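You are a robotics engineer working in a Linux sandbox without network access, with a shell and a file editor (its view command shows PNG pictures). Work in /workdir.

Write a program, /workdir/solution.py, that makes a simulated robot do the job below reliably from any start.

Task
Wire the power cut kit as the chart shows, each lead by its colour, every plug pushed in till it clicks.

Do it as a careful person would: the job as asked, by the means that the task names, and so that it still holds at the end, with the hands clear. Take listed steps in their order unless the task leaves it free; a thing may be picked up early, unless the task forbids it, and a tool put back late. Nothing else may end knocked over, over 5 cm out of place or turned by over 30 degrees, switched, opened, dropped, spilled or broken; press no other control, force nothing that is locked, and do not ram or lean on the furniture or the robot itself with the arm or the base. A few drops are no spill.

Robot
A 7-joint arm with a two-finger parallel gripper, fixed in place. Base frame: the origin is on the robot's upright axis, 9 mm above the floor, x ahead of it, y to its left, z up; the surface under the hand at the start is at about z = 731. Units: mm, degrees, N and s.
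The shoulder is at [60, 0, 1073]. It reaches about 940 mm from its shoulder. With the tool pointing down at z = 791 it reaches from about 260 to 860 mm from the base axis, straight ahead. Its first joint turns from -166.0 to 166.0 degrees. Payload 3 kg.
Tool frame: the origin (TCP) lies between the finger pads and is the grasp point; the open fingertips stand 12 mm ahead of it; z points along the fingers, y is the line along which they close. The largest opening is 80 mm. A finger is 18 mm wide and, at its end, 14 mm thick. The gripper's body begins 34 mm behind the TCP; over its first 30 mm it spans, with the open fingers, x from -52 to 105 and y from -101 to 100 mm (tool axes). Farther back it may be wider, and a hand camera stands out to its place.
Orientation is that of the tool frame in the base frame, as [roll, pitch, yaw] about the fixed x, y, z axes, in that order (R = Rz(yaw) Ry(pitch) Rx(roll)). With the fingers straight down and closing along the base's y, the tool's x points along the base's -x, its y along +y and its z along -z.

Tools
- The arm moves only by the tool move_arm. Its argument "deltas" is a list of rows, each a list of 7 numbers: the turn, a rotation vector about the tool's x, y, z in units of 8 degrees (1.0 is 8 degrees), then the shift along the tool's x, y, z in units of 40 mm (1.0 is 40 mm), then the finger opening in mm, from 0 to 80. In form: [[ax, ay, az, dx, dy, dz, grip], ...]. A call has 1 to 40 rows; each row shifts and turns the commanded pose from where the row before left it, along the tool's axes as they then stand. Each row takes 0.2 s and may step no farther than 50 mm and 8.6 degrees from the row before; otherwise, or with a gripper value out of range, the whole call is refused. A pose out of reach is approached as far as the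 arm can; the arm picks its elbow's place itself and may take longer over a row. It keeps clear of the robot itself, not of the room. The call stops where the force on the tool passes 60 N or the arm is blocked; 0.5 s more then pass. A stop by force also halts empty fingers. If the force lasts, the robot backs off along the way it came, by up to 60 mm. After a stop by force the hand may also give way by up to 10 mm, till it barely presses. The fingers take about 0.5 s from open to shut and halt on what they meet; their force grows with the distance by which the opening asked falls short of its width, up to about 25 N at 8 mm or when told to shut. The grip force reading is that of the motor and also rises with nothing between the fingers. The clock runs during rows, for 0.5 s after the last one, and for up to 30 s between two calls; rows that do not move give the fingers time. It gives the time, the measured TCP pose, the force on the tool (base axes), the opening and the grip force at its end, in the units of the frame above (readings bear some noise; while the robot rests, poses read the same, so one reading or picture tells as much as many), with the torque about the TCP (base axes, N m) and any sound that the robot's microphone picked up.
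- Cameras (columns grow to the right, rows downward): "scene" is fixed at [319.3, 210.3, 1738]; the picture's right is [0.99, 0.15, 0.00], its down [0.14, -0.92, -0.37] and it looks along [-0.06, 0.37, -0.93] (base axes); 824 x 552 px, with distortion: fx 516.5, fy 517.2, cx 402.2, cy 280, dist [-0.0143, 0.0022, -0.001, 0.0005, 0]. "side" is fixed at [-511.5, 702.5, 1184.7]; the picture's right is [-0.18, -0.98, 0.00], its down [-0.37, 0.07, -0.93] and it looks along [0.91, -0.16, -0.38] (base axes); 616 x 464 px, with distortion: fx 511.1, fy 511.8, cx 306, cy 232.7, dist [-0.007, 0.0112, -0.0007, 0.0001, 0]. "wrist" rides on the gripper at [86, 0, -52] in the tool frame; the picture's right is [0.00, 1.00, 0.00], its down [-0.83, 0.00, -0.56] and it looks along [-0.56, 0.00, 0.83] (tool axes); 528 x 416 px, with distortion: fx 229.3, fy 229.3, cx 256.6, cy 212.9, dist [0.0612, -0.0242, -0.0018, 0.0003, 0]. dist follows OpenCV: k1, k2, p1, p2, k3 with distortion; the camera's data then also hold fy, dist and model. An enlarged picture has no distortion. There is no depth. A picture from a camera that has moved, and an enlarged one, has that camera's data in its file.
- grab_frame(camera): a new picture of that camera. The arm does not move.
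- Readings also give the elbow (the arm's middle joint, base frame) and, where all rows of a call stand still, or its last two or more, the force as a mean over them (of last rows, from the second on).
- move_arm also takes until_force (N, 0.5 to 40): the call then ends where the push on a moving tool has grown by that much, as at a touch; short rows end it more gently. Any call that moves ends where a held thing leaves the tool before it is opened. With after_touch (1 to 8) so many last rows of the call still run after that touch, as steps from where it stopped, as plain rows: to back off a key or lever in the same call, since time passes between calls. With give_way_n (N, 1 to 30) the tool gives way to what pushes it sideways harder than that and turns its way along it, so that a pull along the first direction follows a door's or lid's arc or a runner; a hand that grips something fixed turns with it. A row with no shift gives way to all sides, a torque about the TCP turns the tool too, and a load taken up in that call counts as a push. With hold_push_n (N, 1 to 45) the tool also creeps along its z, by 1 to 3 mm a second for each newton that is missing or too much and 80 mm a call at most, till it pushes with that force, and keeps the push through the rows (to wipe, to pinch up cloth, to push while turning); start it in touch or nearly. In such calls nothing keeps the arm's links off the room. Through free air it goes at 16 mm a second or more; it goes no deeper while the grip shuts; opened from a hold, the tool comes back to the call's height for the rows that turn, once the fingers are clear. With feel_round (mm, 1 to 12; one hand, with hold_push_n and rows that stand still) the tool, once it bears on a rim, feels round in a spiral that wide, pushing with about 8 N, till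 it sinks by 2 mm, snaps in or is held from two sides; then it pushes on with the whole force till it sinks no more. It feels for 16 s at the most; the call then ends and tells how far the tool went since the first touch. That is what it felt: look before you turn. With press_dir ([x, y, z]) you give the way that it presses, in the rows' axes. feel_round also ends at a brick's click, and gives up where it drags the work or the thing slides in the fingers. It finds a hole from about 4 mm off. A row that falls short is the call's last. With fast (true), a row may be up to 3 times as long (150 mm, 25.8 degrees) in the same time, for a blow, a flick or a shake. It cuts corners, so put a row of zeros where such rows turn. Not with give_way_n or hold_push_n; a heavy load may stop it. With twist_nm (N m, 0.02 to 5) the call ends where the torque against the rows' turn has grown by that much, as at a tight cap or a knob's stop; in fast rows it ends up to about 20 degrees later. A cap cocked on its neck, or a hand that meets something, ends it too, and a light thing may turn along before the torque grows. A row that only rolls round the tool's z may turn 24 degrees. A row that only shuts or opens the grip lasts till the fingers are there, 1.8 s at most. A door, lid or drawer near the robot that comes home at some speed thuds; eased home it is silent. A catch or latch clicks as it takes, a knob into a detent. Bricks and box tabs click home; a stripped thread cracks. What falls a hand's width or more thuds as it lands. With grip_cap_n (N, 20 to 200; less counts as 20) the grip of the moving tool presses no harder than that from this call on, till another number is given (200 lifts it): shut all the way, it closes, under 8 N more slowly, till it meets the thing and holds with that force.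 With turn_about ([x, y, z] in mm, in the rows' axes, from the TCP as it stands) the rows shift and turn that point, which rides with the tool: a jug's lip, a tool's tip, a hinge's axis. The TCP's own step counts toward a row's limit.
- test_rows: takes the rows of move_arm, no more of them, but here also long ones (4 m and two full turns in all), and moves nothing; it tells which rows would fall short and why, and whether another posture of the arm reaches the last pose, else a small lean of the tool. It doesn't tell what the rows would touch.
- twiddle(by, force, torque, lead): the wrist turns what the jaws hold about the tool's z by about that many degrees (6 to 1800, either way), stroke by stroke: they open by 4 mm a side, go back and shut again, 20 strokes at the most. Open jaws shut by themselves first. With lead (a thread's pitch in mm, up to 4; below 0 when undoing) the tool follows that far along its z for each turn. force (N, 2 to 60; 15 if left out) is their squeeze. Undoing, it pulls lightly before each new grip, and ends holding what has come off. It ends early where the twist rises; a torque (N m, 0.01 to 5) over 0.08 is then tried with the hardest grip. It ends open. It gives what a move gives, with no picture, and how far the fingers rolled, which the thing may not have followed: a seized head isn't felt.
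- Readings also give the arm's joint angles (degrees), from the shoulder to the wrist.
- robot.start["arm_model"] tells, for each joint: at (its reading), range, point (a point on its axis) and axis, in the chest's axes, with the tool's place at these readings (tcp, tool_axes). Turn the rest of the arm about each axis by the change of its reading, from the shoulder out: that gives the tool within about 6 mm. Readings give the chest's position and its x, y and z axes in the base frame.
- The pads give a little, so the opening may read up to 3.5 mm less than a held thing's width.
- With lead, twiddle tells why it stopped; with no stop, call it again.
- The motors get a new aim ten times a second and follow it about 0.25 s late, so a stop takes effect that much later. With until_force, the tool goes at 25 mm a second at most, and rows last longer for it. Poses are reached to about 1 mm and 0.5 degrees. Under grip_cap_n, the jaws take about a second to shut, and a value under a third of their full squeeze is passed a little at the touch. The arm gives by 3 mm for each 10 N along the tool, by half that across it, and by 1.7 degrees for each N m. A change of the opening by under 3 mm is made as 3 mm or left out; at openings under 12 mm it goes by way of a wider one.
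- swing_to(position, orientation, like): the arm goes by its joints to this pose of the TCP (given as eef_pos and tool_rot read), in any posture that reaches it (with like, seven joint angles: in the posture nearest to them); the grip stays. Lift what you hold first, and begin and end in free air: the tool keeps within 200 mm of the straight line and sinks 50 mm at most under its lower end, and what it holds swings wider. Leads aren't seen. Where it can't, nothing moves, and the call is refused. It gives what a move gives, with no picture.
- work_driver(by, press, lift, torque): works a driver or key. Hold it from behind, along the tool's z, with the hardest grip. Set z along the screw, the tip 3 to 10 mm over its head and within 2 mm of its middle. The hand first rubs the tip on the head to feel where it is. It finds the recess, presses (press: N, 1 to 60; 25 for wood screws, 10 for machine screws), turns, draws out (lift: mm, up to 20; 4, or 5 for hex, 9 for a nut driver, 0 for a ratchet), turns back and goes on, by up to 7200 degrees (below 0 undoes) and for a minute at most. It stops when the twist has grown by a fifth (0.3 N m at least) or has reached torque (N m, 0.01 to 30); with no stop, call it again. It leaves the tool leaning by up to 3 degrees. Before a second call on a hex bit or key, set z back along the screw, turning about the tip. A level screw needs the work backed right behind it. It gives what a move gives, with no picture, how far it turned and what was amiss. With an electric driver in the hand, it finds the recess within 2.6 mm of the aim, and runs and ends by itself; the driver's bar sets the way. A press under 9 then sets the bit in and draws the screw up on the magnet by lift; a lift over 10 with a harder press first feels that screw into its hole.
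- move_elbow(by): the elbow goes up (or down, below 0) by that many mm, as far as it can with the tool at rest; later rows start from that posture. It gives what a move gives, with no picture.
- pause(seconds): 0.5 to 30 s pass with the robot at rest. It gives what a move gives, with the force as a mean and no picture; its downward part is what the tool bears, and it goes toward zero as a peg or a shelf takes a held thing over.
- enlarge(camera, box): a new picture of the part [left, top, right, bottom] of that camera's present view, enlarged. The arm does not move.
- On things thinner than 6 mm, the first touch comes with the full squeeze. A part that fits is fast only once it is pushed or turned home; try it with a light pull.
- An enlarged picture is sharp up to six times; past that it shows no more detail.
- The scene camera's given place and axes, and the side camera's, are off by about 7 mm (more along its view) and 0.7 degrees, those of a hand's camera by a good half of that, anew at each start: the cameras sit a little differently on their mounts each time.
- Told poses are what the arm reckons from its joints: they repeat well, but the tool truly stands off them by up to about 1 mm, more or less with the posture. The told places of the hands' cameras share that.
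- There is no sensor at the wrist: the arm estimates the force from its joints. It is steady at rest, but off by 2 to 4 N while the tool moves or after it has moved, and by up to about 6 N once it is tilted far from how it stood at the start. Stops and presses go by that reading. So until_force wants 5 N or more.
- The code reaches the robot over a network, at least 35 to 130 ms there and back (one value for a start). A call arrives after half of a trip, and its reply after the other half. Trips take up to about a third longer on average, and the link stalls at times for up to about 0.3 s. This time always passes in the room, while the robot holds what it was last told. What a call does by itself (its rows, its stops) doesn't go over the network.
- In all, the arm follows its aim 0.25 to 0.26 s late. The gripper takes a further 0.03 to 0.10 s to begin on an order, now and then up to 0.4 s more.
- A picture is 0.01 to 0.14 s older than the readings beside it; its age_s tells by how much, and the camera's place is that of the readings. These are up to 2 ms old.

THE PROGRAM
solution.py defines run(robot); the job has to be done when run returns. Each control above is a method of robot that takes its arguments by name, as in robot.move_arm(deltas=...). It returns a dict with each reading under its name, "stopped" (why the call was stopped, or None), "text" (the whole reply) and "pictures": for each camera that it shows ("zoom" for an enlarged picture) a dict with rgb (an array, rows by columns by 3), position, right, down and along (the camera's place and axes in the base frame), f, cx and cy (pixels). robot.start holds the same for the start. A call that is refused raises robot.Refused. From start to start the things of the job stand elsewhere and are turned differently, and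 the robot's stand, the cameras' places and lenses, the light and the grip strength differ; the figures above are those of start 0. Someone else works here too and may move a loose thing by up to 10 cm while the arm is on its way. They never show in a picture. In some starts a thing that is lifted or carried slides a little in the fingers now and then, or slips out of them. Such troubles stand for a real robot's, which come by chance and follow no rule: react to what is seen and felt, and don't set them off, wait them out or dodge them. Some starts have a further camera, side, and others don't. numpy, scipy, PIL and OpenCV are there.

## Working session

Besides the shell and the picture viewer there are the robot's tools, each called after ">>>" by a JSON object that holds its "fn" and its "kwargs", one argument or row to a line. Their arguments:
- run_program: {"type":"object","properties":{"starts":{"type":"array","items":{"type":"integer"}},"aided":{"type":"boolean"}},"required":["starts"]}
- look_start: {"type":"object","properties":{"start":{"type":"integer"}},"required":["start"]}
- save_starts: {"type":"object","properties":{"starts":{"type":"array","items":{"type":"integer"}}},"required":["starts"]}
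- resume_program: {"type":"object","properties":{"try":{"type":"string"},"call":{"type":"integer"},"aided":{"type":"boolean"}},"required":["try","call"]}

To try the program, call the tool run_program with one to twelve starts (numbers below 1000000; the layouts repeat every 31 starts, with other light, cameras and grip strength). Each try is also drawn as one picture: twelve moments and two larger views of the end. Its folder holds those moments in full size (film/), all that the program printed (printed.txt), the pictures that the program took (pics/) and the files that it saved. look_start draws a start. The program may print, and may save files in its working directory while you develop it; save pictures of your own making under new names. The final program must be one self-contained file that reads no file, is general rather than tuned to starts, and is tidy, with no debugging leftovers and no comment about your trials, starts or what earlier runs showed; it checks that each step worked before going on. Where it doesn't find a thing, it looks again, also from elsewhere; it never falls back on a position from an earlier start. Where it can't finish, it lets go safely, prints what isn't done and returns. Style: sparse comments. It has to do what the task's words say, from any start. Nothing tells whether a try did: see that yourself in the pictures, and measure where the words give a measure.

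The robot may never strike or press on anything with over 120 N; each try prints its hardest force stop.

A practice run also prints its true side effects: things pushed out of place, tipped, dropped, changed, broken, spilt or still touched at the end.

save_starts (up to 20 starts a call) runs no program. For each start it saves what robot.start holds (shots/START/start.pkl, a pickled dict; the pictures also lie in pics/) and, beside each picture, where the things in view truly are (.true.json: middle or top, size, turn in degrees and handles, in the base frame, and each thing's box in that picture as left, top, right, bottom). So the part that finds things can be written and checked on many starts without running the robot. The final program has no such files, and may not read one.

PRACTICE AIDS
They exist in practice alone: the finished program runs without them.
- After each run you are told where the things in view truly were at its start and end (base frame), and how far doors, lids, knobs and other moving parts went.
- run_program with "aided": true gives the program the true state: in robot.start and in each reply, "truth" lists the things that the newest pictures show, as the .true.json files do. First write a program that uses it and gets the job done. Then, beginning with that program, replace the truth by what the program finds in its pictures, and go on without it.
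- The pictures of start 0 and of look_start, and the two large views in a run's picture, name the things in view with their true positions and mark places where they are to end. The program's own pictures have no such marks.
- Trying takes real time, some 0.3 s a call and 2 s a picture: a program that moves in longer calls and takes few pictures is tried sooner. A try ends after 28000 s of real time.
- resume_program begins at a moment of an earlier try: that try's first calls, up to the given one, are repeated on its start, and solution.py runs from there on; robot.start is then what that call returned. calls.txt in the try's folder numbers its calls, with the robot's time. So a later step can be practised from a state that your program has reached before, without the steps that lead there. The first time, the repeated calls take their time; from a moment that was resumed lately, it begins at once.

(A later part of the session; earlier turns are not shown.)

```bash
cd /workdir && ./build.sh src/debug.py && python3 v/unused.py
```

```text
unused ['time', '_T']
_dump {'r'}
_chosen {'s'}
attrs set()
long [(1390, 174), (1391, 488), (1408, 127), (1409, 241), (1415, 390), (1416, 132), (1436, 151)]
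["# Each lead's left and right socket.", "# Where to try for a socket: toward the lead's other end, and upward.", '# Pitch and yaw by which a plug that sticks halfway is rocked.', '# ---------------------------------------------------------------- finding the sockets', '# ---------------------------------------------------------------- finding the leads', "# Hue, the hue's leeway and the least saturation.", '# ---------------------------------------------------------------- choosing what to do', '# A plug slides out from under other cords only if it is drawn low and straight.', '# ---------------------------------------------------------------- the job', '# ---- debug', "log('   #%d %.0fs'%(_N[0],r['clock']),len(k['deltas']),{x:k[x] for x in k if x not in('deltas','press_dir')} or '',(np.array(r['eef_pos'])-a.origin)@a.axes,'y%.1f t%.1f'%(wrap(heading(ax[:,1])-90),np.degrees(np.arcsin(-ax[2,0]))),'F',np.array(r['force'])@a.axes,'o',r['opening'],'J%d,%d,%d,%d,%d,%d'%tuple(r['joint angles'][i] for i in (0,1,2,4,5,6)),'STOP' if r['stopped'] else '',' | '.join(e for e in extra if 'as much as was asked' not in e and 'mean force' not in e))", "if n=='swing_to': log('   #%d SWING'%_N[0],r['joint angles'],r['stopped'])"]
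```

>>> {"fn": "run_program", "kwargs": {
  "starts": [377,378,379,380,381,382,383,384,385,386,402,405]
}}

```text
start 377: the program ran to its end; ended at 814 s after 541 calls; force stops 0; side effects: none; picture: runs/043_start377/film.png
truly, at the start (base frame, mm): yellow lead middle [326.0, 374.0, 743.0]; yellow plug middle [329.0, 467.0, 746.0], turned -54.0 degrees; yellow plug middle [465.0, 387.0, 746.0], turned -76.0 degrees; red lead middle [205.0, 683.0, 743.0]; red plug middle [287.0, 791.0, 746.0], turned -58.0 degrees; red plug middle [294.0, 638.0, 746.0], turned -69.0 degrees; white lead middle [504.0, 233.0, 743.0]; white plug middle [576.0, 300.0, 746.0], turned -73.0 degrees; white plug middle [588.0, 266.0, 746.0], turned -44.0 degrees; blue lead middle [455.0, 325.0, 743.0]; blue plug middle [406.0, 416.0, 747.0], turned -34.0 degrees; blue plug middle [527.0, 411.0, 746.0], turned -1.0 degrees; green lead middle [588.0, 89.0, 743.0]; green plug middle [633.0, 197.0, 746.0], turned -58.0 degrees; green plug middle [710.0, 50.0, 746.0], turned -82.0 degrees
truly, at the end (base frame, mm): yellow lead middle [352.0, 551.0, 764.0]; yellow plug middle [353.0, 681.0, 780.0], turned -51.0 degrees; yellow plug middle [479.0, 525.0, 780.0], turned -52.0 degrees; red lead middle [392.0, 487.0, 763.0]; red plug middle [420.0, 598.0, 780.0], turned -51.0 degrees; red plug middle [505.0, 492.0, 781.0], turned -51.0 degrees; white lead middle [514.0, 342.0, 760.0]; white plug middle [532.0, 459.0, 780.0], turned -51.0 degrees; white plug middle [630.0, 337.0, 780.0], turned -51.0 degrees; blue lead middle [553.0, 298.0, 763.0]; blue plug middle [558.0, 426.0, 780.0], turned -51.0 degrees; blue plug middle [673.0, 284.0, 780.0], turned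 -51.0 degrees; green lead middle [597.0, 253.0, 769.0]; green plug middle [585.0, 393.0, 780.0], turned -50.0 degrees; green plug middle [726.0, 212.0, 782.0], turned -53.0 degrees
All ten plugs have clicked home.

start 378: the program ran to its end; ended at 732 s after 483 calls; force stops 0; side effects: none; picture: runs/043_start378/film.png
truly, at the start (base frame, mm): yellow lead middle [381.0, 336.0, 733.0]; yellow plug middle [343.0, 442.0, 737.0], turned -10.0 degrees; yellow plug middle [491.0, 398.0, 737.0], turned -30.0 degrees; red lead middle [171.0, 672.0, 733.0]; red plug middle [251.0, 673.0, 737.0], turned -129.0 degrees; red plug middle [268.0, 633.0, 737.0], turned -93.0 degrees; white lead middle [475.0, 165.0, 730.0]; white plug middle [469.0, 267.0, 737.0], turned -37.0 degrees; white plug middle [596.0, 206.0, 737.0], turned -50.0 degrees; blue lead middle [471.0, 364.0, 735.0]; blue plug middle [452.0, 504.0, 737.0], turned -15.0 degrees; blue plug middle [584.0, 353.0, 737.0], turned -32.0 degrees; green lead middle [662.0, 26.0, 734.0]; green plug middle [640.0, 138.0, 737.0], turned -6.0 degrees; green plug middle [736.0, 96.0, 737.0], turned -14.0 degrees
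truly, at the end (base frame, mm): yellow lead middle [370.0, 559.0, 752.0]; yellow plug middle [376.0, 685.0, 769.0], turned -52.0 degrees; yellow plug middle [499.0, 522.0, 769.0], turned -53.0 degrees; red lead middle [412.0, 488.0, 749.0]; red plug middle [440.0, 599.0, 769.0], turned -53.0 degrees; red plug middle [524.0, 490.0, 769.0], turned -53.0 degrees; white lead middle [525.0, 342.0, 751.0]; white plug middle [548.0, 457.0, 769.0], turned -52.0 degrees; white plug middle [643.0, 332.0, 769.0], turned -53.0 degrees; blue lead middle [561.0, 308.0, 753.0]; blue plug middle [573.0, 425.0, 769.0], turned -52.0 degrees; blue plug middle [684.0, 278.0, 769.0], turned -53.0 degrees; green lead middle [604.0, 252.0, 759.0]; green plug middle [597.0, 391.0, 770.0], turned -50.0 degrees; green plug middle [733.0, 204.0, 774.0], turned -55.0 degrees
All ten plugs have clicked home.

start 379: the program ran to its end; ended at 831 s after 541 calls; force stops 0; side effects: none; picture: runs/043_start379/film.png
truly, at the start (base frame, mm): yellow lead middle [152.0, 613.0, 752.0]; yellow plug middle [212.0, 719.0, 750.0], turned -57.0 degrees; yellow plug middle [248.0, 570.0, 751.0], turned -107.0 degrees; red lead middle [133.0, 626.0, 749.0]; red plug middle [143.0, 725.0, 750.0], turned -59.0 degrees; red plug middle [255.0, 651.0, 750.0], turned -40.0 degrees; white lead middle [511.0, 383.0, 749.0]; white plug middle [496.0, 510.0, 750.0], turned -9.0 degrees; white plug middle [628.0, 394.0, 750.0], turned -67.0 degrees; blue lead middle [314.0, 528.0, 747.0]; blue plug middle [314.0, 626.0, 750.0], turned -40.0 degrees; blue plug middle [423.0, 580.0, 750.0], turned -40.0 degrees; green lead middle [525.0, 324.0, 748.0]; green plug middle [538.0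, 428.0, 750.0], turned -59.0 degrees; green plug middle [652.0, 331.0, 750.0], turned -56.0 degrees
truly, at the end (base frame, mm): yellow lead middle [261.0, 659.0, 772.0]; yellow plug middle [214.0, 785.0, 782.0], turned -33.0 degrees; yellow plug middle [386.0, 668.0, 782.0], turned -34.0 degrees; red lead middle [311.0, 611.0, 763.0]; red plug middle [303.0, 723.0, 782.0], turned -34.0 degrees; red plug middle [419.0, 646.0, 782.0], turned -33.0 degrees; white lead middle [472.0, 507.0, 765.0]; white plug middle [451.0, 623.0, 781.0], turned -33.0 degrees; white plug middle [583.0, 538.0, 781.0], turned -34.0 degrees; blue lead middle [515.0, 481.0, 767.0]; blue plug middle [485.0, 602.0, 782.0], turned -33.0 degrees; blue plug middle [640.0, 499.0, 781.0], turned -34.0 degrees; green lead middle [577.0, 454.0, 769.0]; green plug middle [518.0, 580.0, 782.0], turned -33.0 degrees; green plug middle [715.0, 447.0, 782.0], turned -35.0 degrees
All ten plugs have clicked home.

start 380: the program ran to its end; ended at 737 s after 501 calls; force stops 0; side effects: none; picture: runs/043_start380/film.png
truly, at the start (base frame, mm): yellow lead middle [176.0, 581.0, 750.0]; yellow plug middle [209.0, 697.0, 753.0], turned -35.0 degrees; yellow plug middle [263.0, 599.0, 753.0], turned -21.0 degrees; red lead middle [133.0, 713.0, 750.0]; red plug middle [137.0, 832.0, 753.0], turned -18.0 degrees; red plug middle [233.0, 745.0, 753.0], turned -37.0 degrees; white lead middle [352.0, 384.0, 749.0]; white plug middle [404.0, 497.0, 753.0], turned -51.0 degrees; white plug middle [450.0, 364.0, 753.0], turned -35.0 degrees; blue lead middle [382.0, 447.0, 751.0]; blue plug middle [336.0, 564.0, 753.0], turned -12.0 degrees; blue plug middle [510.0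, 482.0, 753.0], turned -49.0 degrees; green lead middle [559.0, 224.0, 750.0]; green plug middle [539.0, 344.0, 753.0], turned -25.0 degrees; green plug middle [662.0, 265.0, 753.0], turned -24.0 degrees
truly, at the end (base frame, mm): yellow lead middle [263.0, 649.0, 771.0]; yellow plug middle [241.0, 776.0, 784.0], turned -41.0 degrees; yellow plug middle [395.0, 635.0, 784.0], turned -42.0 degrees; red lead middle [312.0, 591.0, 765.0]; red plug middle [321.0, 701.0, 784.0], turned -42.0 degrees; red plug middle [425.0, 609.0, 784.0], turned -42.0 degrees; white lead middle [449.0, 471.0, 766.0]; white plug middle [454.0, 583.0, 784.0], turned -42.0 degrees; white plug middle [572.0, 479.0, 784.0], turned -42.0 degrees; blue lead middle [498.0, 433.0, 765.0]; blue plug middle [483.0, 557.0, 784.0], turned -42.0 degrees; blue plug middle [623.0, 432.0, 783.0], turned -42.0 degrees; green lead middle [547.0, 396.0, 775.0]; green plug middle [512.0, 531.0, 784.0], turned -42.0 degrees; green plug middle [683.0, 369.0, 789.0], turned -45.0 degrees
All ten plugs have clicked home.

start 381: the program ran to its end; ended at 703 s after 468 calls; force stops 0; side effects: none; picture: runs/043_start381/film.png
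truly, at the start (base frame, mm): yellow lead middle [184.0, 643.0, 744.0]; yellow plug middle [210.0, 773.0, 747.0], turned -29.0 degrees; yellow plug middle [300.0, 621.0, 747.0], turned -58.0 degrees; red lead middle [53.0, 701.0, 744.0]; red plug middle [73.0, 812.0, 747.0], turned -21.0 degrees; red plug middle [137.0, 746.0, 747.0], turned -33.0 degrees; white lead middle [409.0, 441.0, 745.0]; white plug middle [387.0, 550.0, 747.0], turned -19.0 degrees; white plug middle [483.0, 513.0, 747.0], turned -9.0 degrees; blue lead middle [327.0, 449.0, 744.0]; blue plug middle [347.0, 547.0, 747.0], turned -49.0 degrees; blue plug middle [441.0, 483.0, 747.0], turned -47.0 degrees; green lead middle [538.0, 332.0, 744.0]; green plug middle [581.0, 408.0, 747.0], turned -78.0 degrees; green plug middle [660.0, 335.0, 747.0], turned -65.0 degrees
truly, at the end (base frame, mm): yellow lead middle [237.0, 668.0, 764.0]; yellow plug middle [217.0, 794.0, 781.0], turned -41.0 degrees; yellow plug middle [368.0, 661.0, 781.0], turned -42.0 degrees; red lead middle [287.0, 613.0, 762.0]; red plug middle [297.0, 724.0, 781.0], turned -41.0 degrees; red plug middle [399.0, 634.0, 781.0], turned -41.0 degrees; white lead middle [448.0, 480.0, 764.0]; white plug middle [431.0, 606.0, 781.0], turned -41.0 degrees; white plug middle [549.0, 502.0, 781.0], turned -41.0 degrees; blue lead middle [468.0, 462.0, 765.0]; blue plug middle [462.0, 578.0, 781.0], turned -41.0 degrees; blue plug middle [600.0, 458.0, 781.0], turned -42.0 degrees; green lead middle [531.0, 418.0, 771.0]; green plug middle [493.0, 551.0, 781.0], turned -41.0 degrees; green plug middle [668.0, 396.0, 780.0], turned -42.0 degrees
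All ten plugs have clicked home.

start 382: the program ran to its end; ended at 755 s after 502 calls; force stops 0; side effects: none; picture: runs/043_start382/film.png
truly, at the start (base frame, mm): yellow lead middle [450.0, 437.0, 748.0]; yellow plug middle [506.0, 534.0, 750.0], turned -64.0 degrees; yellow plug middle [561.0, 423.0, 750.0], turned -65.0 degrees; red lead middle [339.0, 476.0, 746.0]; red plug middle [333.0, 572.0, 750.0], turned -42.0 degrees; red plug middle [412.0, 550.0, 750.0], turned -8.0 degrees; white lead middle [558.0, 226.0, 747.0]; white plug middle [564.0, 336.0, 750.0], turned -27.0 degrees; white plug middle [618.0, 289.0, 750.0], turned -7.0 degrees; blue lead middle [496.0, 415.0, 747.0]; blue plug middle [544.0, 516.0, 750.0], turned -58.0 degrees; blue plug middle [608.0, 409.0, 750.0], turned -61.0 degrees; green lead middle [680.0, 112.0, 747.0]; green plug middle [734.0, 217.0, 750.0], turned -64.0 degrees; green plug middle [796.0, 75.0, 751.0], turned -75.0 degrees
truly, at the end (base frame, mm): yellow lead middle [448.0, 560.0, 768.0]; yellow plug middle [448.0, 690.0, 783.0], turned -51.0 degrees; yellow plug middle [574.0, 531.0, 783.0], turned -52.0 degrees; red lead middle [488.0, 494.0, 767.0]; red plug middle [514.0, 606.0, 783.0], turned -51.0 degrees; red plug middle [600.0, 499.0, 783.0], turned -51.0 degrees; white lead middle [607.0, 350.0, 764.0]; white plug middle [626.0, 467.0, 783.0], turned -51.0 degrees; white plug middle [724.0, 344.0, 783.0], turned -52.0 degrees; blue lead middle [642.0, 309.0, 770.0]; blue plug middle [651.0, 435.0, 783.0], turned -52.0 degrees; blue plug middle [767.0, 291.0, 783.0], turned -51.0 degrees; green lead middle [689.0, 264.0, 772.0]; green plug middle [677.0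, 402.0, 784.0], turned -50.0 degrees; green plug middle [819.0, 218.0, 786.0], turned -53.0 degrees
All ten plugs have clicked home.

start 383: the program ran to its end; ended at 1142 s after 752 calls; force stops 0; side effects: none; picture: runs/043_start383/film.png
truly, at the start (base frame, mm): yellow lead middle [429.0, 372.0, 747.0]; yellow plug middle [400.0, 466.0, 750.0], turned -33.0 degrees; yellow plug middle [541.0, 442.0, 750.0], turned -34.0 degrees; red lead middle [360.0, 531.0, 747.0]; red plug middle [344.0, 647.0, 750.0], turned -40.0 degrees; red plug middle [495.0, 541.0, 750.0], turned -56.0 degrees; white lead middle [574.0, 268.0, 748.0]; white plug middle [658.0, 334.0, 750.0], turned -105.0 degrees; white plug middle [667.0, 223.0, 750.0], turned -59.0 degrees; blue lead middle [534.0, 234.0, 747.0]; blue plug middle [482.0, 329.0, 750.0], turned 2.0 degrees; blue plug middle [618.0, 319.0, 750.0], turned -6.0 degrees; green lead middle [747.0, 21.0, 747.0]; green plug middle [762.0, 137.0, 750.0], turned -47.0 degrees; green plug middle [875.0, 14.0, 751.0], turned -62.0 degrees
truly, at the end (base frame, mm): yellow lead middle [465.0, 480.0, 768.0]; yellow plug middle [476.0, 610.0, 784.0], turned -56.0 degrees; yellow plug middle [589.0, 441.0, 784.0], turned -56.0 degrees; red lead middle [500.0, 413.0, 766.0]; red plug middle [536.0, 520.0, 783.0], turned -56.0 degrees; red plug middle [612.0, 407.0, 784.0], turned -56.0 degrees; white lead middle [615.0, 248.0, 769.0]; white plug middle [635.0, 372.0, 784.0], turned -56.0 degrees; white plug middle [722.0, 242.0, 784.0], turned -56.0 degrees; blue lead middle [638.0, 248.0, 776.0]; blue plug middle [658.0, 338.0, 784.0], turned 124.0 degrees; blue plug middle [759.0,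 185.0, 784.0], turned -58.0 degrees; green lead middle [681.0, 161.0, 771.0]; green plug middle [681.0, 302.0, 783.0], turned -52.0 degrees; green plug middle [805.0, 109.0, 787.0], turned -58.0 degrees
All ten plugs have clicked home.

start 384: the program ran to its end; ended at 937 s after 600 calls; force stops 0; side effects: none; picture: runs/043_start384/film.png
truly, at the start (base frame, mm): yellow lead middle [262.0, 517.0, 735.0]; yellow plug middle [320.0, 585.0, 737.0], turned -77.0 degrees; yellow plug middle [373.0, 525.0, 738.0], turned -67.0 degrees; red lead middle [265.0, 675.0, 734.0]; red plug middle [268.0, 801.0, 737.0], turned -27.0 degrees; red plug middle [362.0, 703.0, 737.0], turned -29.0 degrees; white lead middle [460.0, 326.0, 734.0]; white plug middle [480.0, 456.0, 737.0], turned -33.0 degrees; white plug middle [545.0, 334.0, 737.0], turned -6.0 degrees; blue lead middle [371.0, 503.0, 734.0]; blue plug middle [376.0, 614.0, 737.0], turned -36.0 degrees; blue plug middle [476.0, 541.0, 737.0], turned -36.0 degrees; green lead middle [577.0, 249.0, 734.0]; green plug middle [654.0, 324.0, 737.0], turned -107.0 degrees; green plug middle [676.0, 196.0, 737.0], turned -78.0 degrees
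truly, at the end (base frame, mm): yellow lead middle [335.0, 632.0, 753.0]; yellow plug middle [322.0, 763.0, 769.0], turned -45.0 degrees; yellow plug middle [464.0, 613.0, 769.0], turned -47.0 degrees; red lead middle [379.0, 573.0, 751.0]; red plug middle [396.0, 683.0, 770.0], turned -46.0 degrees; red plug middle [492.0, 584.0, 769.0], turned -46.0 degrees; white lead middle [508.0, 442.0, 751.0]; white plug middle [520.0, 556.0, 769.0], turned -46.0 degrees; white plug middle [629.0, 443.0, 769.0], turned -46.0 degrees; blue lead middle [553.0, 402.0, 754.0]; blue plug middle [547.0, 527.0, 769.0], turned -46.0 degrees; blue plug middle [677.0, 394.0, 770.0], turned -46.0 degrees; green lead middle [643.0, 389.0, 817.0]; green plug middle [575.0, 497.0, 771.0], turned -41.0 degrees; green plug middle [734.0, 325.0, 773.0], turned -54.0 degrees
All ten plugs have clicked home.

start 385: the program ran to its end; ended at 721 s after 463 calls; force stops 0; side effects: none; picture: runs/043_start385/film.png
truly, at the start (base frame, mm): yellow lead middle [194.0, 514.0, 742.0]; yellow plug middle [192.0, 605.0, 745.0], turned -41.0 degrees; yellow plug middle [297.0, 572.0, 745.0], turned -55.0 degrees; red lead middle [-8.0, 684.0, 742.0]; red plug middle [91.0, 726.0, 745.0], turned -92.0 degrees; red plug middle [62.0, 692.0, 745.0], turned -45.0 degrees; white lead middle [303.0, 364.0, 738.0]; white plug middle [359.0, 468.0, 746.0], turned -47.0 degrees; white plug middle [395.0, 368.0, 745.0], turned -42.0 degrees; blue lead middle [364.0, 452.0, 742.0]; blue plug middle [404.0, 544.0, 745.0], turned -61.0 degrees; blue plug middle [448.0, 484.0, 745.0], turned -5.0 degrees; green lead middle [557.0, 300.0, 742.0]; green plug middle [568.0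, 421.0, 745.0], turned -33.0 degrees; green plug middle [649.0, 330.0, 745.0], turned -28.0 degrees
truly, at the end (base frame, mm): yellow lead middle [248.0, 599.0, 761.0]; yellow plug middle [208.0, 726.0, 777.0], turned -35.0 degrees; yellow plug middle [376.0, 602.0, 777.0], turned -37.0 degrees; red lead middle [302.0, 547.0, 759.0]; red plug middle [296.0, 660.0, 776.0], turned -35.0 degrees; red plug middle [409.0, 580.0, 777.0], turned -36.0 degrees; white lead middle [454.0, 442.0, 759.0]; white plug middle [442.0, 557.0, 777.0], turned -34.0 degrees; white plug middle [570.0, 467.0, 777.0], turned -35.0 degrees; blue lead middle [498.0, 415.0, 763.0]; blue plug middle [474.0, 534.0, 778.0], turned -35.0 degrees; blue plug middle [626.0, 427.0, 777.0], turned -35.0 degrees; green lead middle [561.0, 384.0, 763.0]; green plug middle [506.0, 512.0, 777.0], turned -34.0 degrees; green plug middle [699.0, 372.0, 777.0], turned -36.0 degrees
All ten plugs have clicked home.

start 386: the program ran to its end; ended at 1204 s after 833 calls; force stops 0; side effects: none; picture: runs/043_start386/film.png
truly, at the start (base frame, mm): yellow lead middle [278.0, 365.0, 735.0]; yellow plug middle [205.0, 459.0, 739.0], turned 24.0 degrees; yellow plug middle [354.0, 454.0, 740.0], turned -14.0 degrees; red lead middle [100.0, 568.0, 736.0]; red plug middle [147.0, 684.0, 739.0], turned -44.0 degrees; red plug middle [175.0, 589.0, 739.0], turned -21.0 degrees; white lead middle [389.0, 373.0, 736.0]; white plug middle [463.0, 492.0, 739.0], turned -38.0 degrees; white plug middle [476.0, 326.0, 739.0], turned -74.0 degrees; blue lead middle [302.0, 429.0, 736.0]; blue plug middle [284.0, 539.0, 739.0], turned -24.0 degrees; blue plug middle [397.0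, 489.0, 739.0], turned -26.0 degrees; green lead middle [436.0, 276.0, 737.0]; green plug middle [477.0, 376.0, 739.0], turned -65.0 degrees; green plug middle [555.0, 263.0, 739.0], turned -64.0 degrees
truly, at the end (base frame, mm): yellow lead middle [183.0, 591.0, 758.0]; yellow plug middle [141.0, 715.0, 773.0], turned -32.0 degrees; yellow plug middle [311.0, 607.0, 773.0], turned -33.0 degrees; red lead middle [237.0, 547.0, 754.0]; red plug middle [231.0, 657.0, 774.0], turned -32.0 degrees; red plug middle [346.0, 584.0, 773.0], turned -32.0 degrees; white lead middle [394.0, 459.0, 758.0]; white plug middle [381.0, 562.0, 773.0], turned -168.0 degrees; white plug middle [514.0, 478.0, 773.0], turned -33.0 degrees; blue lead middle [443.0, 423.0, 754.0]; blue plug middle [416.0, 539.0, 773.0], turned -32.0 degrees; blue plug middle [571.0, 441.0, 773.0], turned -33.0 degrees; green lead middle [512.0, 392.0, 758.0]; green plug middle [452.0, 517.0, 772.0], turned -31.0 degrees; green plug middle [650.0, 393.0, 771.0], turned -33.0 degrees
All ten plugs have clicked home.

start 402: the program ran to its end; ended at 969 s after 637 calls; force stops 0; side effects: none; picture: runs/043_start402/film.png
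truly, at the start (base frame, mm): yellow lead middle [149.0, 641.0, 735.0]; yellow plug middle [215.0, 717.0, 738.0], turned -100.0 degrees; yellow plug middle [258.0, 583.0, 738.0], turned -100.0 degrees; red lead middle [96.0, 609.0, 735.0]; red plug middle [106.0, 727.0, 738.0], turned -32.0 degrees; red plug middle [212.0, 625.0, 739.0], turned -54.0 degrees; white lead middle [437.0, 427.0, 737.0]; white plug middle [468.0, 541.0, 738.0], turned -52.0 degrees; white plug middle [556.0, 414.0, 738.0], turned -64.0 degrees; blue lead middle [414.0, 416.0, 736.0]; blue plug middle [450.0, 500.0, 739.0], turned -67.0 degrees; blue plug middle [529.0, 438.0, 738.0], turned -50.0 degrees; green lead middle [582.0, 213.0, 735.0]; green plug middle [569.0, 352.0, 738.0], turned -17.0 degrees; green plug middle [681.0, 220.0, 739.0], turned -11.0 degrees
truly, at the end (base frame, mm): yellow lead middle [282.0, 652.0, 758.0]; yellow plug middle [270.0, 785.0, 770.0], turned -48.0 degrees; yellow plug middle [408.0, 630.0, 771.0], turned -48.0 degrees; red lead middle [322.0, 592.0, 752.0]; red plug middle [342.0, 703.0, 771.0], turned -48.0 degrees; red plug middle [434.0, 600.0, 771.0], turned -48.0 degrees; white lead middle [444.0, 457.0, 751.0]; white plug middle [459.0, 569.0, 769.0], turned -48.0 degrees; white plug middle [566.0, 455.0, 770.0], turned -49.0 degrees; blue lead middle [489.0, 415.0, 757.0]; blue plug middle [487.0, 541.0, 771.0], turned -48.0 degrees; blue plug middle [612.0, 403.0, 771.0], turned -48.0 degrees; green lead middle [532.0, 376.0, 759.0]; green plug middle [514.0, 511.0, 770.0], turned -47.0 degrees; green plug middle [665.0, 333.0, 776.0], turned -50.0 degrees
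All ten plugs have clicked home.

start 405: the program ran to its end; ended at 786 s after 507 calls; force stops 0; side effects: none; picture: runs/043_start405/film.png
truly, at the start (base frame, mm): yellow lead middle [273.0, 599.0, 746.0]; yellow plug middle [254.0, 700.0, 749.0], turned -32.0 degrees; yellow plug middle [358.0, 668.0, 749.0], turned -5.0 degrees; red lead middle [31.0, 600.0, 735.0]; red plug middle [52.0, 729.0, 749.0], turned -20.0 degrees; red plug middle [131.0, 601.0, 751.0], turned -46.0 degrees; white lead middle [584.0, 410.0, 746.0]; white plug middle [638.0, 522.0, 749.0], turned -48.0 degrees; white plug middle [676.0, 411.0, 749.0], turned -44.0 degrees; blue lead middle [478.0, 412.0, 746.0]; blue plug middle [464.0, 520.0, 749.0], turned -11.0 degrees; blue plug middle [514.0, 481.0, 749.0], turned 20.0 degrees; green lead middle [739.0, 242.0, 746.0]; green plug middle [672.0, 306.0, 749.0], turned 20.0 degrees; green plug middle [737.0, 350.0, 749.0], turned 24.0 degrees
truly, at the end (base frame, mm): yellow lead middle [265.0, 655.0, 765.0]; yellow plug middle [230.0, 780.0, 781.0], turned -36.0 degrees; yellow plug middle [397.0, 655.0, 781.0], turned -36.0 degrees; red lead middle [319.0, 602.0, 763.0]; red plug middle [317.0, 714.0, 781.0], turned -36.0 degrees; red plug middle [429.0, 632.0, 780.0], turned -36.0 degrees; white lead middle [468.0, 499.0, 767.0]; white plug middle [461.0, 609.0, 781.0], turned -36.0 degrees; white plug middle [589.0, 518.0, 781.0], turned -36.0 degrees; blue lead middle [519.0, 466.0, 761.0]; blue plug middle [493.0, 586.0, 781.0], turned -35.0 degrees; blue plug middle [644.0, 477.0, 781.0], turned -36.0 degrees; green lead middle [580.0, 435.0, 766.0]; green plug middle [525.0,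 563.0, 781.0], turned -34.0 degrees; green plug middle [718.0, 422.0, 780.0], turned -36.0 degrees
All ten plugs have clicked home.
```

```bash
cd /workdir; grep -h PRINT runs/043_*/log.txt | sort | uniq -c; python3 summ.py 043 | cut -c1-220 | head -40
```

```text
     12 PRINT All ten plugs have clicked home.
      1 PRINT the blue lead is not between the fingers
      6 PRINT the fingers met something
      3 PRINT the lead caught on something
      1 PRINT the lead slipped out of the fingers
      1 PRINT the white plug has moved
377>  1:yR+ 2:yL+ 3:wL+ 4:wR+ 5:gL+ 6:gR+ 7:rRC17 8:rR+ 9:rL+ 10:bRC17!met 11:bRD138 12:bL+ 13:bR+ chk10 OK 814s
378>  1:bL+ 2:bR+ 3:yL+ 4:yR+ 5:wL+ 6:wR+ 7:gL+ 8:gR+ 9:rR+ 10:rLT 11:rL+ chk10 OK 732s
379>  1:gR+ 2:gL+ 3:wRD25 4:wR+ 5:wLC15 6:wL+ 7:rR+ 8:rL+ 9:yL+ 10:yR+ 11:bRD50 12:bR+ 13:bL+ chk10 OK 831s
380>  1:bL+ 2:bR+ 3:wL+ 4:wR+ 5:gR+ 6:gL+ 7:rR+ 8:rLT 9:rL+ 10:yL+ 11:yRD34 12:yR+ chk10 OK 737s
381>  1:yL+ 2:yR+ 3:wR+ 4:wL+ 5:bL+ 6:bR+ 7:gR+ 8:rR+ 9:rL+ 10:gLC58 11:gL+ chk10 OK 703s
382>  1:wL+ 2:wR+ 3:gR+ 4:gL+ 5:yL+ 6:yR+ 7:bR+ 8:bLD69 9:bL+ 10:rRD26 11:rR+ 12:rL+ chk10 OK 755s
383>  1:wR+ 2:gL+ 3:gR+ 4:wLC60 5:wL+ 6:rR+ 7:rL+ 8:yL+ 9:yR+ 10:bR+ 11:bLC17 12:bL!met 13:bL!met 14:bL!met 15:bLC35 16:bLD93!empty 17:bLT!slip 18:bLT!snag 19:bLC60!thud 20:bL+ chk10 OK 1142s
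384>  1:wL+ 2:wR+ 3:yL+ 4:yR+ 5:gR+ 6:gL+ 7:bRC76 8:rR+ 9:rLC67 10:rL+(v19,10) 11:bLD83 12:bRD127 13:bL+ 14:bR+ chk10 OK 936s
385>  1:yR+ 2:yL+ 3:gR+ 4:gL+ 5:wR+ 6:wL+ 7:bR+ 8:rR+ 9:rL+ 10:bLD60 11:bL+ chk10 OK 721s
386>  1:gR+ 2:gL+ 3:yL+ 4:wR+ 5:yRT 6:yR+ 7:bR+ 8:bL+ 9:rR+ 10:rLD34 11:rL+ 12:wLC53!snag 13:wL!met 14:wLC66!met 15:wLC50 16:wLT 17:wLT 18:wL!moved 19:wLC122 20:wLC61 21:wLD15 22:wL-+ chk10 OK 1204s
402>  1:gR+ 2:rR+ 3:rLT 4:rL+ 5:yL+ 6:yRD18 7:yR+ 8:gLC68 9:gL+ 10:wR+ 11:wL+ 12:bLD66!snag 13:bLD35 14:bL+ 15:bRD76 16:bR+ chk10 OK 969s
405> (v19,10) 1:bR+ 2:bL+ 3:yL+ 4:yR+ 5:rR+ 6:rL+ 7:gL+ 8:wLC73 9:wL+ 10:wR+ 11:gR---+ chk10 OK 786s
```

View /workdir/runs/043_start384/film.png

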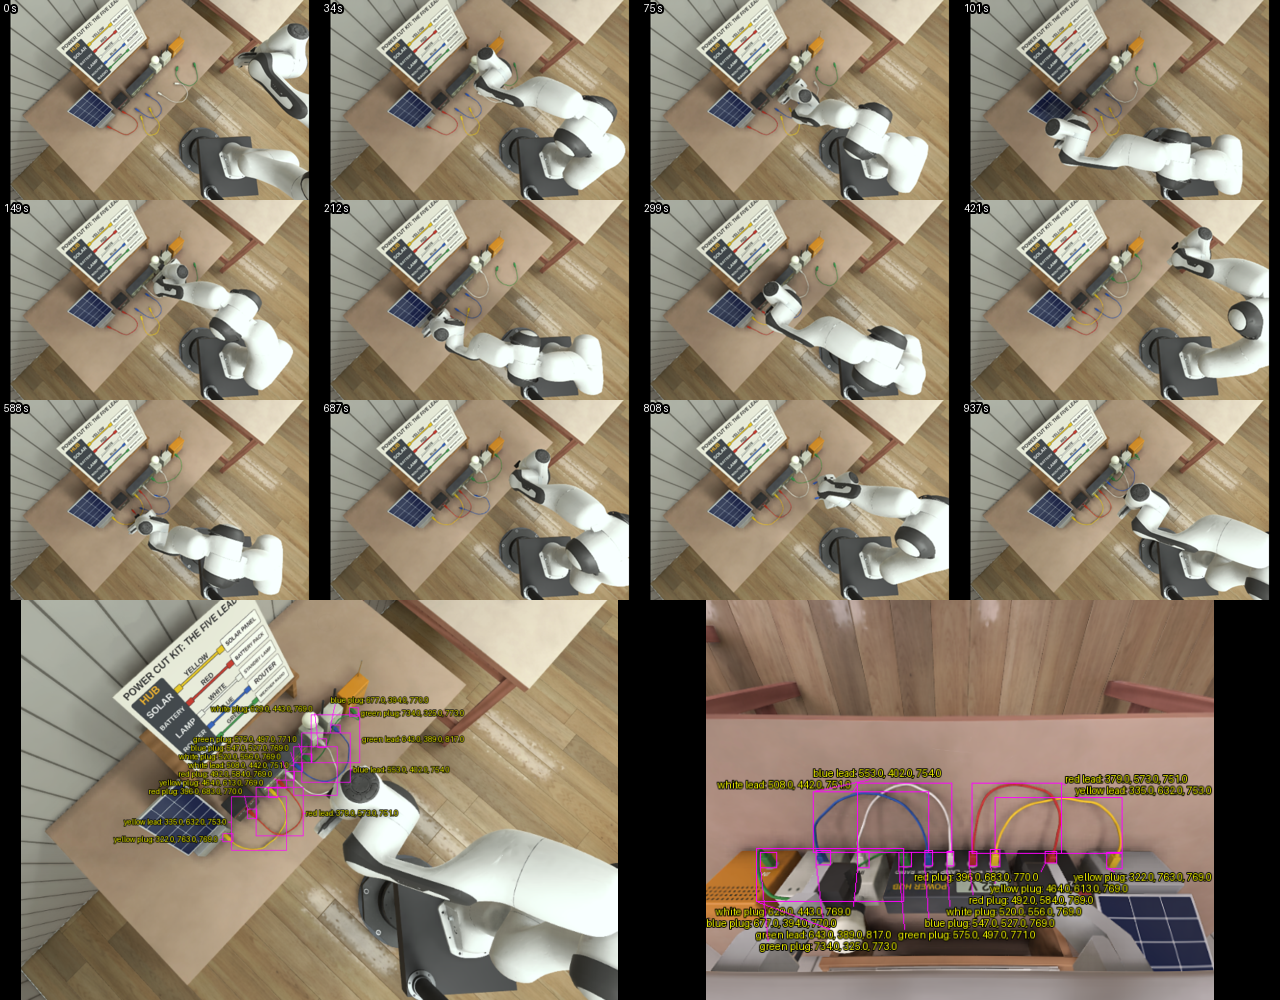

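```bash
cd /workdir && for r in 377 383 386; do echo == $r; grep -E -B7 "fingers met" runs/043_start$r/log.txt | grep -E "CHOSE|until_force|met" | sed 's/J[-0-9,]* //' | cut -c1-190; done; grep -B12 -A3 thud runs/043_start383/log.txt | sed 's/J[-0-9,]* //' | cut -c1-190
```

```text
== 377
CHOSE router blue [ 35.7 -46.9   5.8] yaw 51 pitch 0 roll 1 w 12.5 mis 0.49 | grip [ 58.1 -65.2  12.5] yaw 11 tilt 0 o 25 cost 75 CORD17 h113/20 REST [ 47.4 -94.9  14. ] -1 H62
   #403 614s 2 {'until_force': 9} [ 58.  -65.8  25.4] y10.5 t0.2 F [-0.6 -0.8  2.2] o 24.6  
   #404 616s 17 {'until_force': 6} [ 57.9 -65.6  23.4] y10.5 t0.2 F [-1.2 -0.4  2.3] o 24.6 STOP 
PRINT the fingers met something
== 383
CHOSE hub router blue [ 62.9 -43.3   5.8] yaw 13 pitch 0 roll -2 w 12.5 mis 0.60 | grip [ 65.7 -55.   15.5] yaw 13 tilt 29 o 18 cost 280  h107/20 
   #471 748s 2 {'until_force': 9} [ 63.  -53.4  46.4] y13.6 t28.8 F [ 0.9 -0.4  2.5] o 17.8 STOP 
PRINT the fingers met something
CHOSE hub router blue [ 62.9 -43.7   7.4] yaw 14 pitch -7 roll -6 w 12.5 mis 0.51 | grip [ 65.8 -55.3  17.7] yaw 14 tilt 26 o 25 cost 69  h106/20 
   #498 782s 2 {'until_force': 9} [ 66.  -55.4  43.5] y13.7 t26.0 F [ 0.6 -1.2  4.4] o 25.0 STOP 
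PRINT the fingers met something
CHOSE hub router blue [ 63.3 -44.1   7.6] yaw 13 pitch -7 roll -3 w 12.6 mis 0.59 | grip [ 65.3 -55.9  17.9] yaw 7 tilt 25 o 26 cost 64  h106/20 
   #525 816s 2 {'until_force': 9} [ 63.6 -53.6  43.8] y7.2 t25.4 F [ 1.6 -1.6  4.6] o 26.4 STOP 
PRINT the fingers met something
== 386
CHOSE hub lamp white [100.3 -29.4   5.8] yaw -20 pitch 0 roll -7 w 12.5 mis 0.62 | grip [ 98.3 -41.   15.4] yaw -2 tilt 29 o 30 cost 323  h226/20 
   #511 763s 2 {'until_force': 9} [ 96.4 -41.3  50.2] y-2.1 t28.9 F [-0.6 -1.3  2. ] o 30.1 STOP 
PRINT the fingers met something
CHOSE hub lamp white [100.2 -30.2   5.8] yaw -20 pitch 0 roll -8 w 12.5 mis 0.63 | grip [  70.  -101.    13.5] yaw -58 tilt 0 o 25 cost 122 CORD66 h227/20 REST [ -12.4 -178.9   14. ] 1 H69
   #538 795s 2 {'until_force': 9} [  71.6 -104.    25.4] y-58.3 t-0.1 F [-0.2  0.7 -1. ] o 25.1  
   #539 799s 15 {'until_force': 6} [  71.7 -103.9   15.5] y-58.4 t-0.1 F [-2.   1.7  2.1] o 25.0 STOP 
PRINT the fingers met something
   #683 1037s 1  [  83.2 -127.    28.1] y-96.8 t-0.2 F [ 1.8 -0.4  1.5] o 2.9  
lay_down
   #684 1039s 2 {'until_force': 14} [  83.7 -127.3   69. ] y-96.8 t-0.2 F [ 1.3 -0.9  0.6] o 2.9  
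   #685 1042s 5 {'until_force': 14} [ 115.5 -182.6   69.2] y-62.3 t-0.3 F [ 1.5 -0.3 -0.3] o 2.9  
   #686 1045s 2 {'until_force': 9} [ 114.9 -183.2   15.2] y-61.9 t-0.3 F [ 2.4 -0.7  1.2] o 2.9  
let_go
   #687 1046s 1  [ 115.  -183.4   15.3] y-61.9 t-0.3 F [ 2.4 -0.7  1. ] o 13.9  
   #688 1048s 1 {'until_force': 9} [ 115.7 -183.3   37.1] y-61.9 t-0.3 F [ 0.7 -0.2  0.2] o 13.9  
   #689 1048s 1  [ 115.7 -183.2   37.1] y-61.9 t-0.3 F [ 0.7 -0.4  0.1] o 28.1  
   #690 1056s 5 {'until_force': 9} [ 116.3 -204.6  189.6] y-62.5 t-0.1 F [ 4.   1.7 -2.5] o 28.3 STOP 
   #691 1057s 1 {'until_force': 11} [ 117.8 -206.4  203.6] y-62.7 t-0.0 F [ 6.3  4.  -0.3] o 28.6 STOP 
   #692 1059s 1 {'until_force': 13} [ 119.2 -207.8  211.9] y-63.1 t-0.2 F [ 5.9  5.1 -6.5] o 29.5 STOP 
   #693 1060s 1 {'until_force': 15} [ 115.8 -210.6  223.3] y-62.1 t-0.1 F [ 1.8 -1.2  0.8] o 29.0  heard: thud
survey
   #695 1062s 9  [ 430.2 -215.5  164. ] y0.3 t7.9 F [ 1.3 -0.6  0.9] o 79.7  
   #697 1065s 4  [ 323.2 -115.3  169.5] y0.1 t-10.1 F [ 1.4 -0.2  1.6] o 79.7  
```

```bash
cd /workdir && ./build.sh && python3 v/unused.py | cut -c1-600 && wc -l solution.py && cp solution.py v/final044.py && cat src/b_kit.py
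```

```text
unused []
attrs set()
long []
["# Each lead's left and right socket.", "# Where to try for a socket: toward the lead's other end, and upward.", '# Pitch and yaw by which a plug that sticks halfway is rocked.', '# ---------------------------------------------------------------- finding the sockets', '# ---------------------------------------------------------------- finding the leads', "# Hue, the hue's leeway and the least saturation.", '# ---------------------------------------------------------------- choosing what to do', '# A plug slides out from under other cords only if it is drawn low and straight.', '# ------------
1372 solution.py


# ---------------------------------------------------------------- finding the sockets

def log_grey(view):
    return np.log(view.rgb.astype(np.float32).mean(2) + 12)


def find_holes(view, radii=(1.3, 1.8, 2.5, 3.5, 5.0)):
    """Pixels and strengths of dark spots that are paler all round."""
    grey = log_grey(view)
    size = grey.shape[::-1]
    best = np.zeros_like(grey)
    for r in radii:
        soft = cv2.GaussianBlur(grey, (0, 0), 0.4 * r)
        for wide, high in ((2.1, 1.7), (2.7, 1.6)):
            ring = [cv2.warpAffine(soft, np.float32([[1, 0, wide * r * np.cos(a)],
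                                                     [0, 1, high * r * np.sin(a)]]), size)
                    for a in np.arange(8) * np.pi / 4]
            best = np.maximum(best, np.min(ring, 0) - soft)
    v, u = np.nonzero((best == cv2.dilate(best, np.ones((7, 7)))) & (best > 0.12))
    order = np.argsort(-best[v, u])[:150]
    return np.c_[u, v][order].astype(float), best[v, u][order]


def find_hub(view, level):
    """The hub's five sockets from left to right, if they are at about that height."""
    uv, strength = find_holes(view)
    if len(uv) < 4:
        return None
    spots, grey = view.hit(uv, 2, level), log_grey(view)
    tree = cKDTree(spots)
    best, found = 0.0, None
    for i, j in tree.query_pairs(3.5 * HUB_PITCH):
        if np.cross(spots[j] - spots[i], spots[i] - view.place)[2] < 0:
            i, j = j, i
        pitch = (spots[j] - spots[i]) / 3
        row = spots[i] + np.arange(5)[:, None] * pitch
        off, index = tree.query(row[:4])
        if norm(pitch) < 0.85 * HUB_PITCH or off.max() > 6:
            continue
        rings = sample(grey, view.project(row - 6 * Z))
        between = sample(grey, view.project(row[:4] + pitch / 2))
        score = strength[index].min()
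        if rings.min() - np.median(between) > 0.25 and score > best:
            best, found = score, row
    return found


def hole_centre(view, near):
    """The pixel at the middle of the socket's hole near that point, or None."""
    grey = view.rgb.astype(np.float32).mean(2)
    steps = np.arange(-48, 49) / 4
    grid = near + steps[None, :, None] * X + steps[:, None, None] * Z
    uv = view.project(grid)
    if not view.shows(uv).all():
        return None
    patch = cv2.GaussianBlur(sample(grey, uv), (0, 0), 1.0)
    close = norm(grid - near) < 4.5
    seed = np.unravel_index(np.where(close, cv2.GaussianBlur(patch, (0, 0), 5), 999).argmin(), close.shape)
    dark, pale = patch[seed], np.percentile(patch[norm(grid - grid[seed]) < 8], 70)
    labels, _ = ndimage.label(patch < dark + 0.4 * (pale - dark))
    hole = grid[labels == labels[seed]]
    width, _, height = np.ptp(hole, axis=0)
    if pale < 1.4 * dark + 5 or not (4 < width < 15.5 and 2.2 < height < 8.5):
        return None
    return view.project(hole.mean(0))


def triangulate(sightings):
    """The point that the (view, pixel) pairs look at."""
    across = [np.eye(3) - np.outer(view.rays(uv), view.rays(uv)) for view, uv in sightings]
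    return np.linalg.solve(sum(across), sum(a @ view.place for a, (view, _) in zip(across, sightings)))


def row_frame(points):
    """Axes with x along the points, which are ordered from left to right."""
    along = np.linalg.svd((points - points.mean(0)) * [1, 1, 0])[2][0]
    along *= np.sign(along @ (points[-1] - points[0]))
    return np.c_[along, np.cross(Z, along), Z]


def pad_corners(grey, camera, opening):
    """Each open pad's rear outer corner, as (place on the tool, pixel)."""
    corners = (PAD_CORNER + Y * opening / 2) * [[1, -1, 1], [1, 1, 1]]

    def match(corner, pixels):
        score = 0
        for run in (12 * Z, -14 * X):
            line = camera.project(corner + np.linspace(0.2, 1, 10)[:, None] * run)
            out = unit((line[-1] - line[0])[::-1] * [1, -1])
            out *= 1.2 * np.sign(out[0] * corner[1])
            edge = pixels[:, None] + line - camera.project(corner)
            step = sample(grey, edge + out) - sample(grey, edge - out)
            score = score + np.sqrt(np.maximum(step, 0)).sum(1)
        return score

    across, fine = np.arange(-10, 10.1, 0.4), np.arange(-2.5, 2.51, 0.05)
    shifts = lattice(across, across, np.arange(-16, 16.1)) @ camera.axes.T
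    shift = shifts[sum(match(c, camera.project(c + shifts)) for c in corners).argmax()]
    tries = [camera.project(c + shift) + lattice(fine, fine) for c in corners]
    return [(c, t[match(c, t).argmax()]) for c, t in zip(corners, tries)]


def adjust(arm, tracks, pads):
    """Solves for the wrist camera's mounting error and the tracked points together."""
    views = {id(view): view for track in tracks for view, _ in track}.values()

    def misfit(guess):
        mount, points = guess[:6], guess[6:].reshape(-1, 3)
        for view in views:
            view.settle(mount, arm.origin, arm.axes)
        camera = arm.camera(mount=mount)
        parts = [(view.project(p) - uv) / view.focal * norm(p - view.place) / 0.4
                 for p, track in zip(points, tracks) for view, uv in track]
        parts += [(camera.project(p) - uv) / 0.5 for p, uv in pads] * 8
        return np.concatenate(parts + [mount[:3] / 4, mount[3:] / 0.4])

    start = np.r_[arm.mount, np.ravel([triangulate(track) for track in tracks])]
    solved = least_squares(misfit, start, loss="soft_l1", max_nfev=40)
    return solved.x[:6], solved.x[6:].reshape(-1, 3)


def locate_hub(arm):
    """Looks round for the hub and sets the arm's frame roughly on it."""
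    scene = View(arm.robot.start["pictures"]["scene"])
    first = heading(scene.hit(scene.centre, 2, ROUGH_TABLE))
    level = ROUGH_TABLE + SOCKET_HEIGHT
    for offset in (0, -15, 15, -35, 35, 60, -60, -90):
        bearings = np.linspace(heading(arm.aim[0]), first + offset, 4)[1:]
        arm.move(*[(turn(Z, b) @ [0, 480, level + 210], hand(b, 5)) for b in bearings])
        row = find_hub(arm.look(), level)
        if row is None:
            row = find_hub(arm.look(turn(Z, bearings[-1]) @ [0, 760, level], 1.8), level)
        if row is None:
            continue
        axes, views, rows = row_frame(row), [], []
        for x in (-70, 70):
            arm.move((row[2] + axes @ [x, -160, 150], axes @ hand(0, 8)))
            views.append(arm.look())
            rows.append(find_hub(views[-1], level))
        if all(r is not None for r in rows):
            row = np.array([triangulate([(v, v.project(r[i])) for v, r in zip(views, rows)])
                            for i in range(5)])
            arm.reframe(row.mean(0) - SOCKET_HEIGHT * Z, row_frame(row))
            return views
    raise Trouble("the hub was not found")


def socket_tracks(views):
    """Sightings of the holes along the devices' fronts, grouped by socket from left to right."""
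    seen = []
    for view in views:
        uv, strength = find_holes(view)
        for spot in view.hit(uv[strength > 0.2], 1, 0.0) if (strength > 0.2).any() else ():
            slant = abs(spot[0] - view.place[0]) / abs(view.place[1])
            if abs(spot[2] - SOCKET_HEIGHT) < 10 and slant < 0.85:
                pixel = hole_centre(view, spot)
                if pixel is not None:
                    seen.append((view.hit(pixel, 1, 0.0)[0], view, pixel))
    seen.sort(key=lambda s: s[0])
    tracks, last = [], -np.inf
    for x, view, pixel in seen:
        if x - last > 14:
            tracks.append({})
        tracks[-1][id(view)], last = (view, pixel), x
    tracks = [list(t.values()) for t in tracks if len(t) > 1]
    return [t for t in tracks if norm((triangulate(t) - SOCKET_HEIGHT * Z) / [np.inf, 25, 14]) < 1]


@dataclass
class Kit:
    sockets: dict
    white: np.ndarray

    @property
    def ends(self):
        return self.sockets[SOCKETS[0]][0] - 125, self.sockets[SOCKETS[-1]][0] + 100

    def seat(self, name):
        """The middle of a plug that is home in that socket."""
        return self.sockets[name] - PLUG_SIZE[1] / 2 * Y


def ring_colour(view, sockets):
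    rings = np.concatenate([sockets + 6.5 * Z, sockets - 6.5 * Z])
    colour = np.median(sample(view.rgb.astype(np.float32), view.project(rings)), 0)
    return colour / colour.mean()


def align(arm, views, points, middle):
    """Lays the arm's frame along these sockets and gives their places in it."""
    origin, axes = middle - SOCKET_HEIGHT * Z, row_frame(points)
    arm.reframe(origin, axes)
    for view in views:
        view.settle(arm.mount, arm.origin, arm.axes)
    return (points - origin) @ axes


def measure_kit(arm):
    """Finds the ten sockets, calibrates the wrist camera on them and sets the arm's frame."""
    views = locate_hub(arm)
    rounds = ([(170, -110, 110), (290, -110, 110), (230, -150, 140), (60, -80, 100),
               (-60, -80, 100), (-180, -110, 110), (-280, -110, 110)],
              [(x, -120, 100) for x in range(-350, 400, 80)],
              [(x, -90, 90) for x in range(340, -350, -55)])
    for stands in rounds:
        for stand in stands:
            arm.move((stand, hand(0, 20)))
            views.append(arm.look())
        points = np.array([triangulate(track) for track in socket_tracks(views)])
        if len(points) > 3:
            align(arm, views, points, points[abs(points[:, 0]).argmin()])
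        tracks = socket_tracks(views)
        if len(tracks) == len(SOCKETS):
            break
    if len(tracks) < len(SOCKETS):
        raise Trouble("not all sockets were found")
    tracks = [tracks[i] for i in sorted(np.argsort([len(t) for t in tracks])[-len(SOCKETS):])]
    grey = np.mean([view.rgb.mean(2) for view in views], 0, dtype=np.float32)
    pads = pad_corners(grey, arm.camera(), 80)
    for _ in range(2):
        arm.mount, points = adjust(arm, tracks, pads)
        points = align(arm, views, points, points[2:7].mean(0))
        for track, point in zip(tracks, points):
            again = [(v, hole_centre(v, point)) for v in views if unit(point - v.place)[1] > 0.55]
            again = [(v, pixel) for v, pixel in again if pixel is not None]
            if len(again) > 1:
                track[:] = again
    nearest = min(views, key=lambda view: norm(view.place - points[5]))
    return Kit(dict(zip(SOCKETS, points)), ring_colour(nearest, points[3:7]))
```

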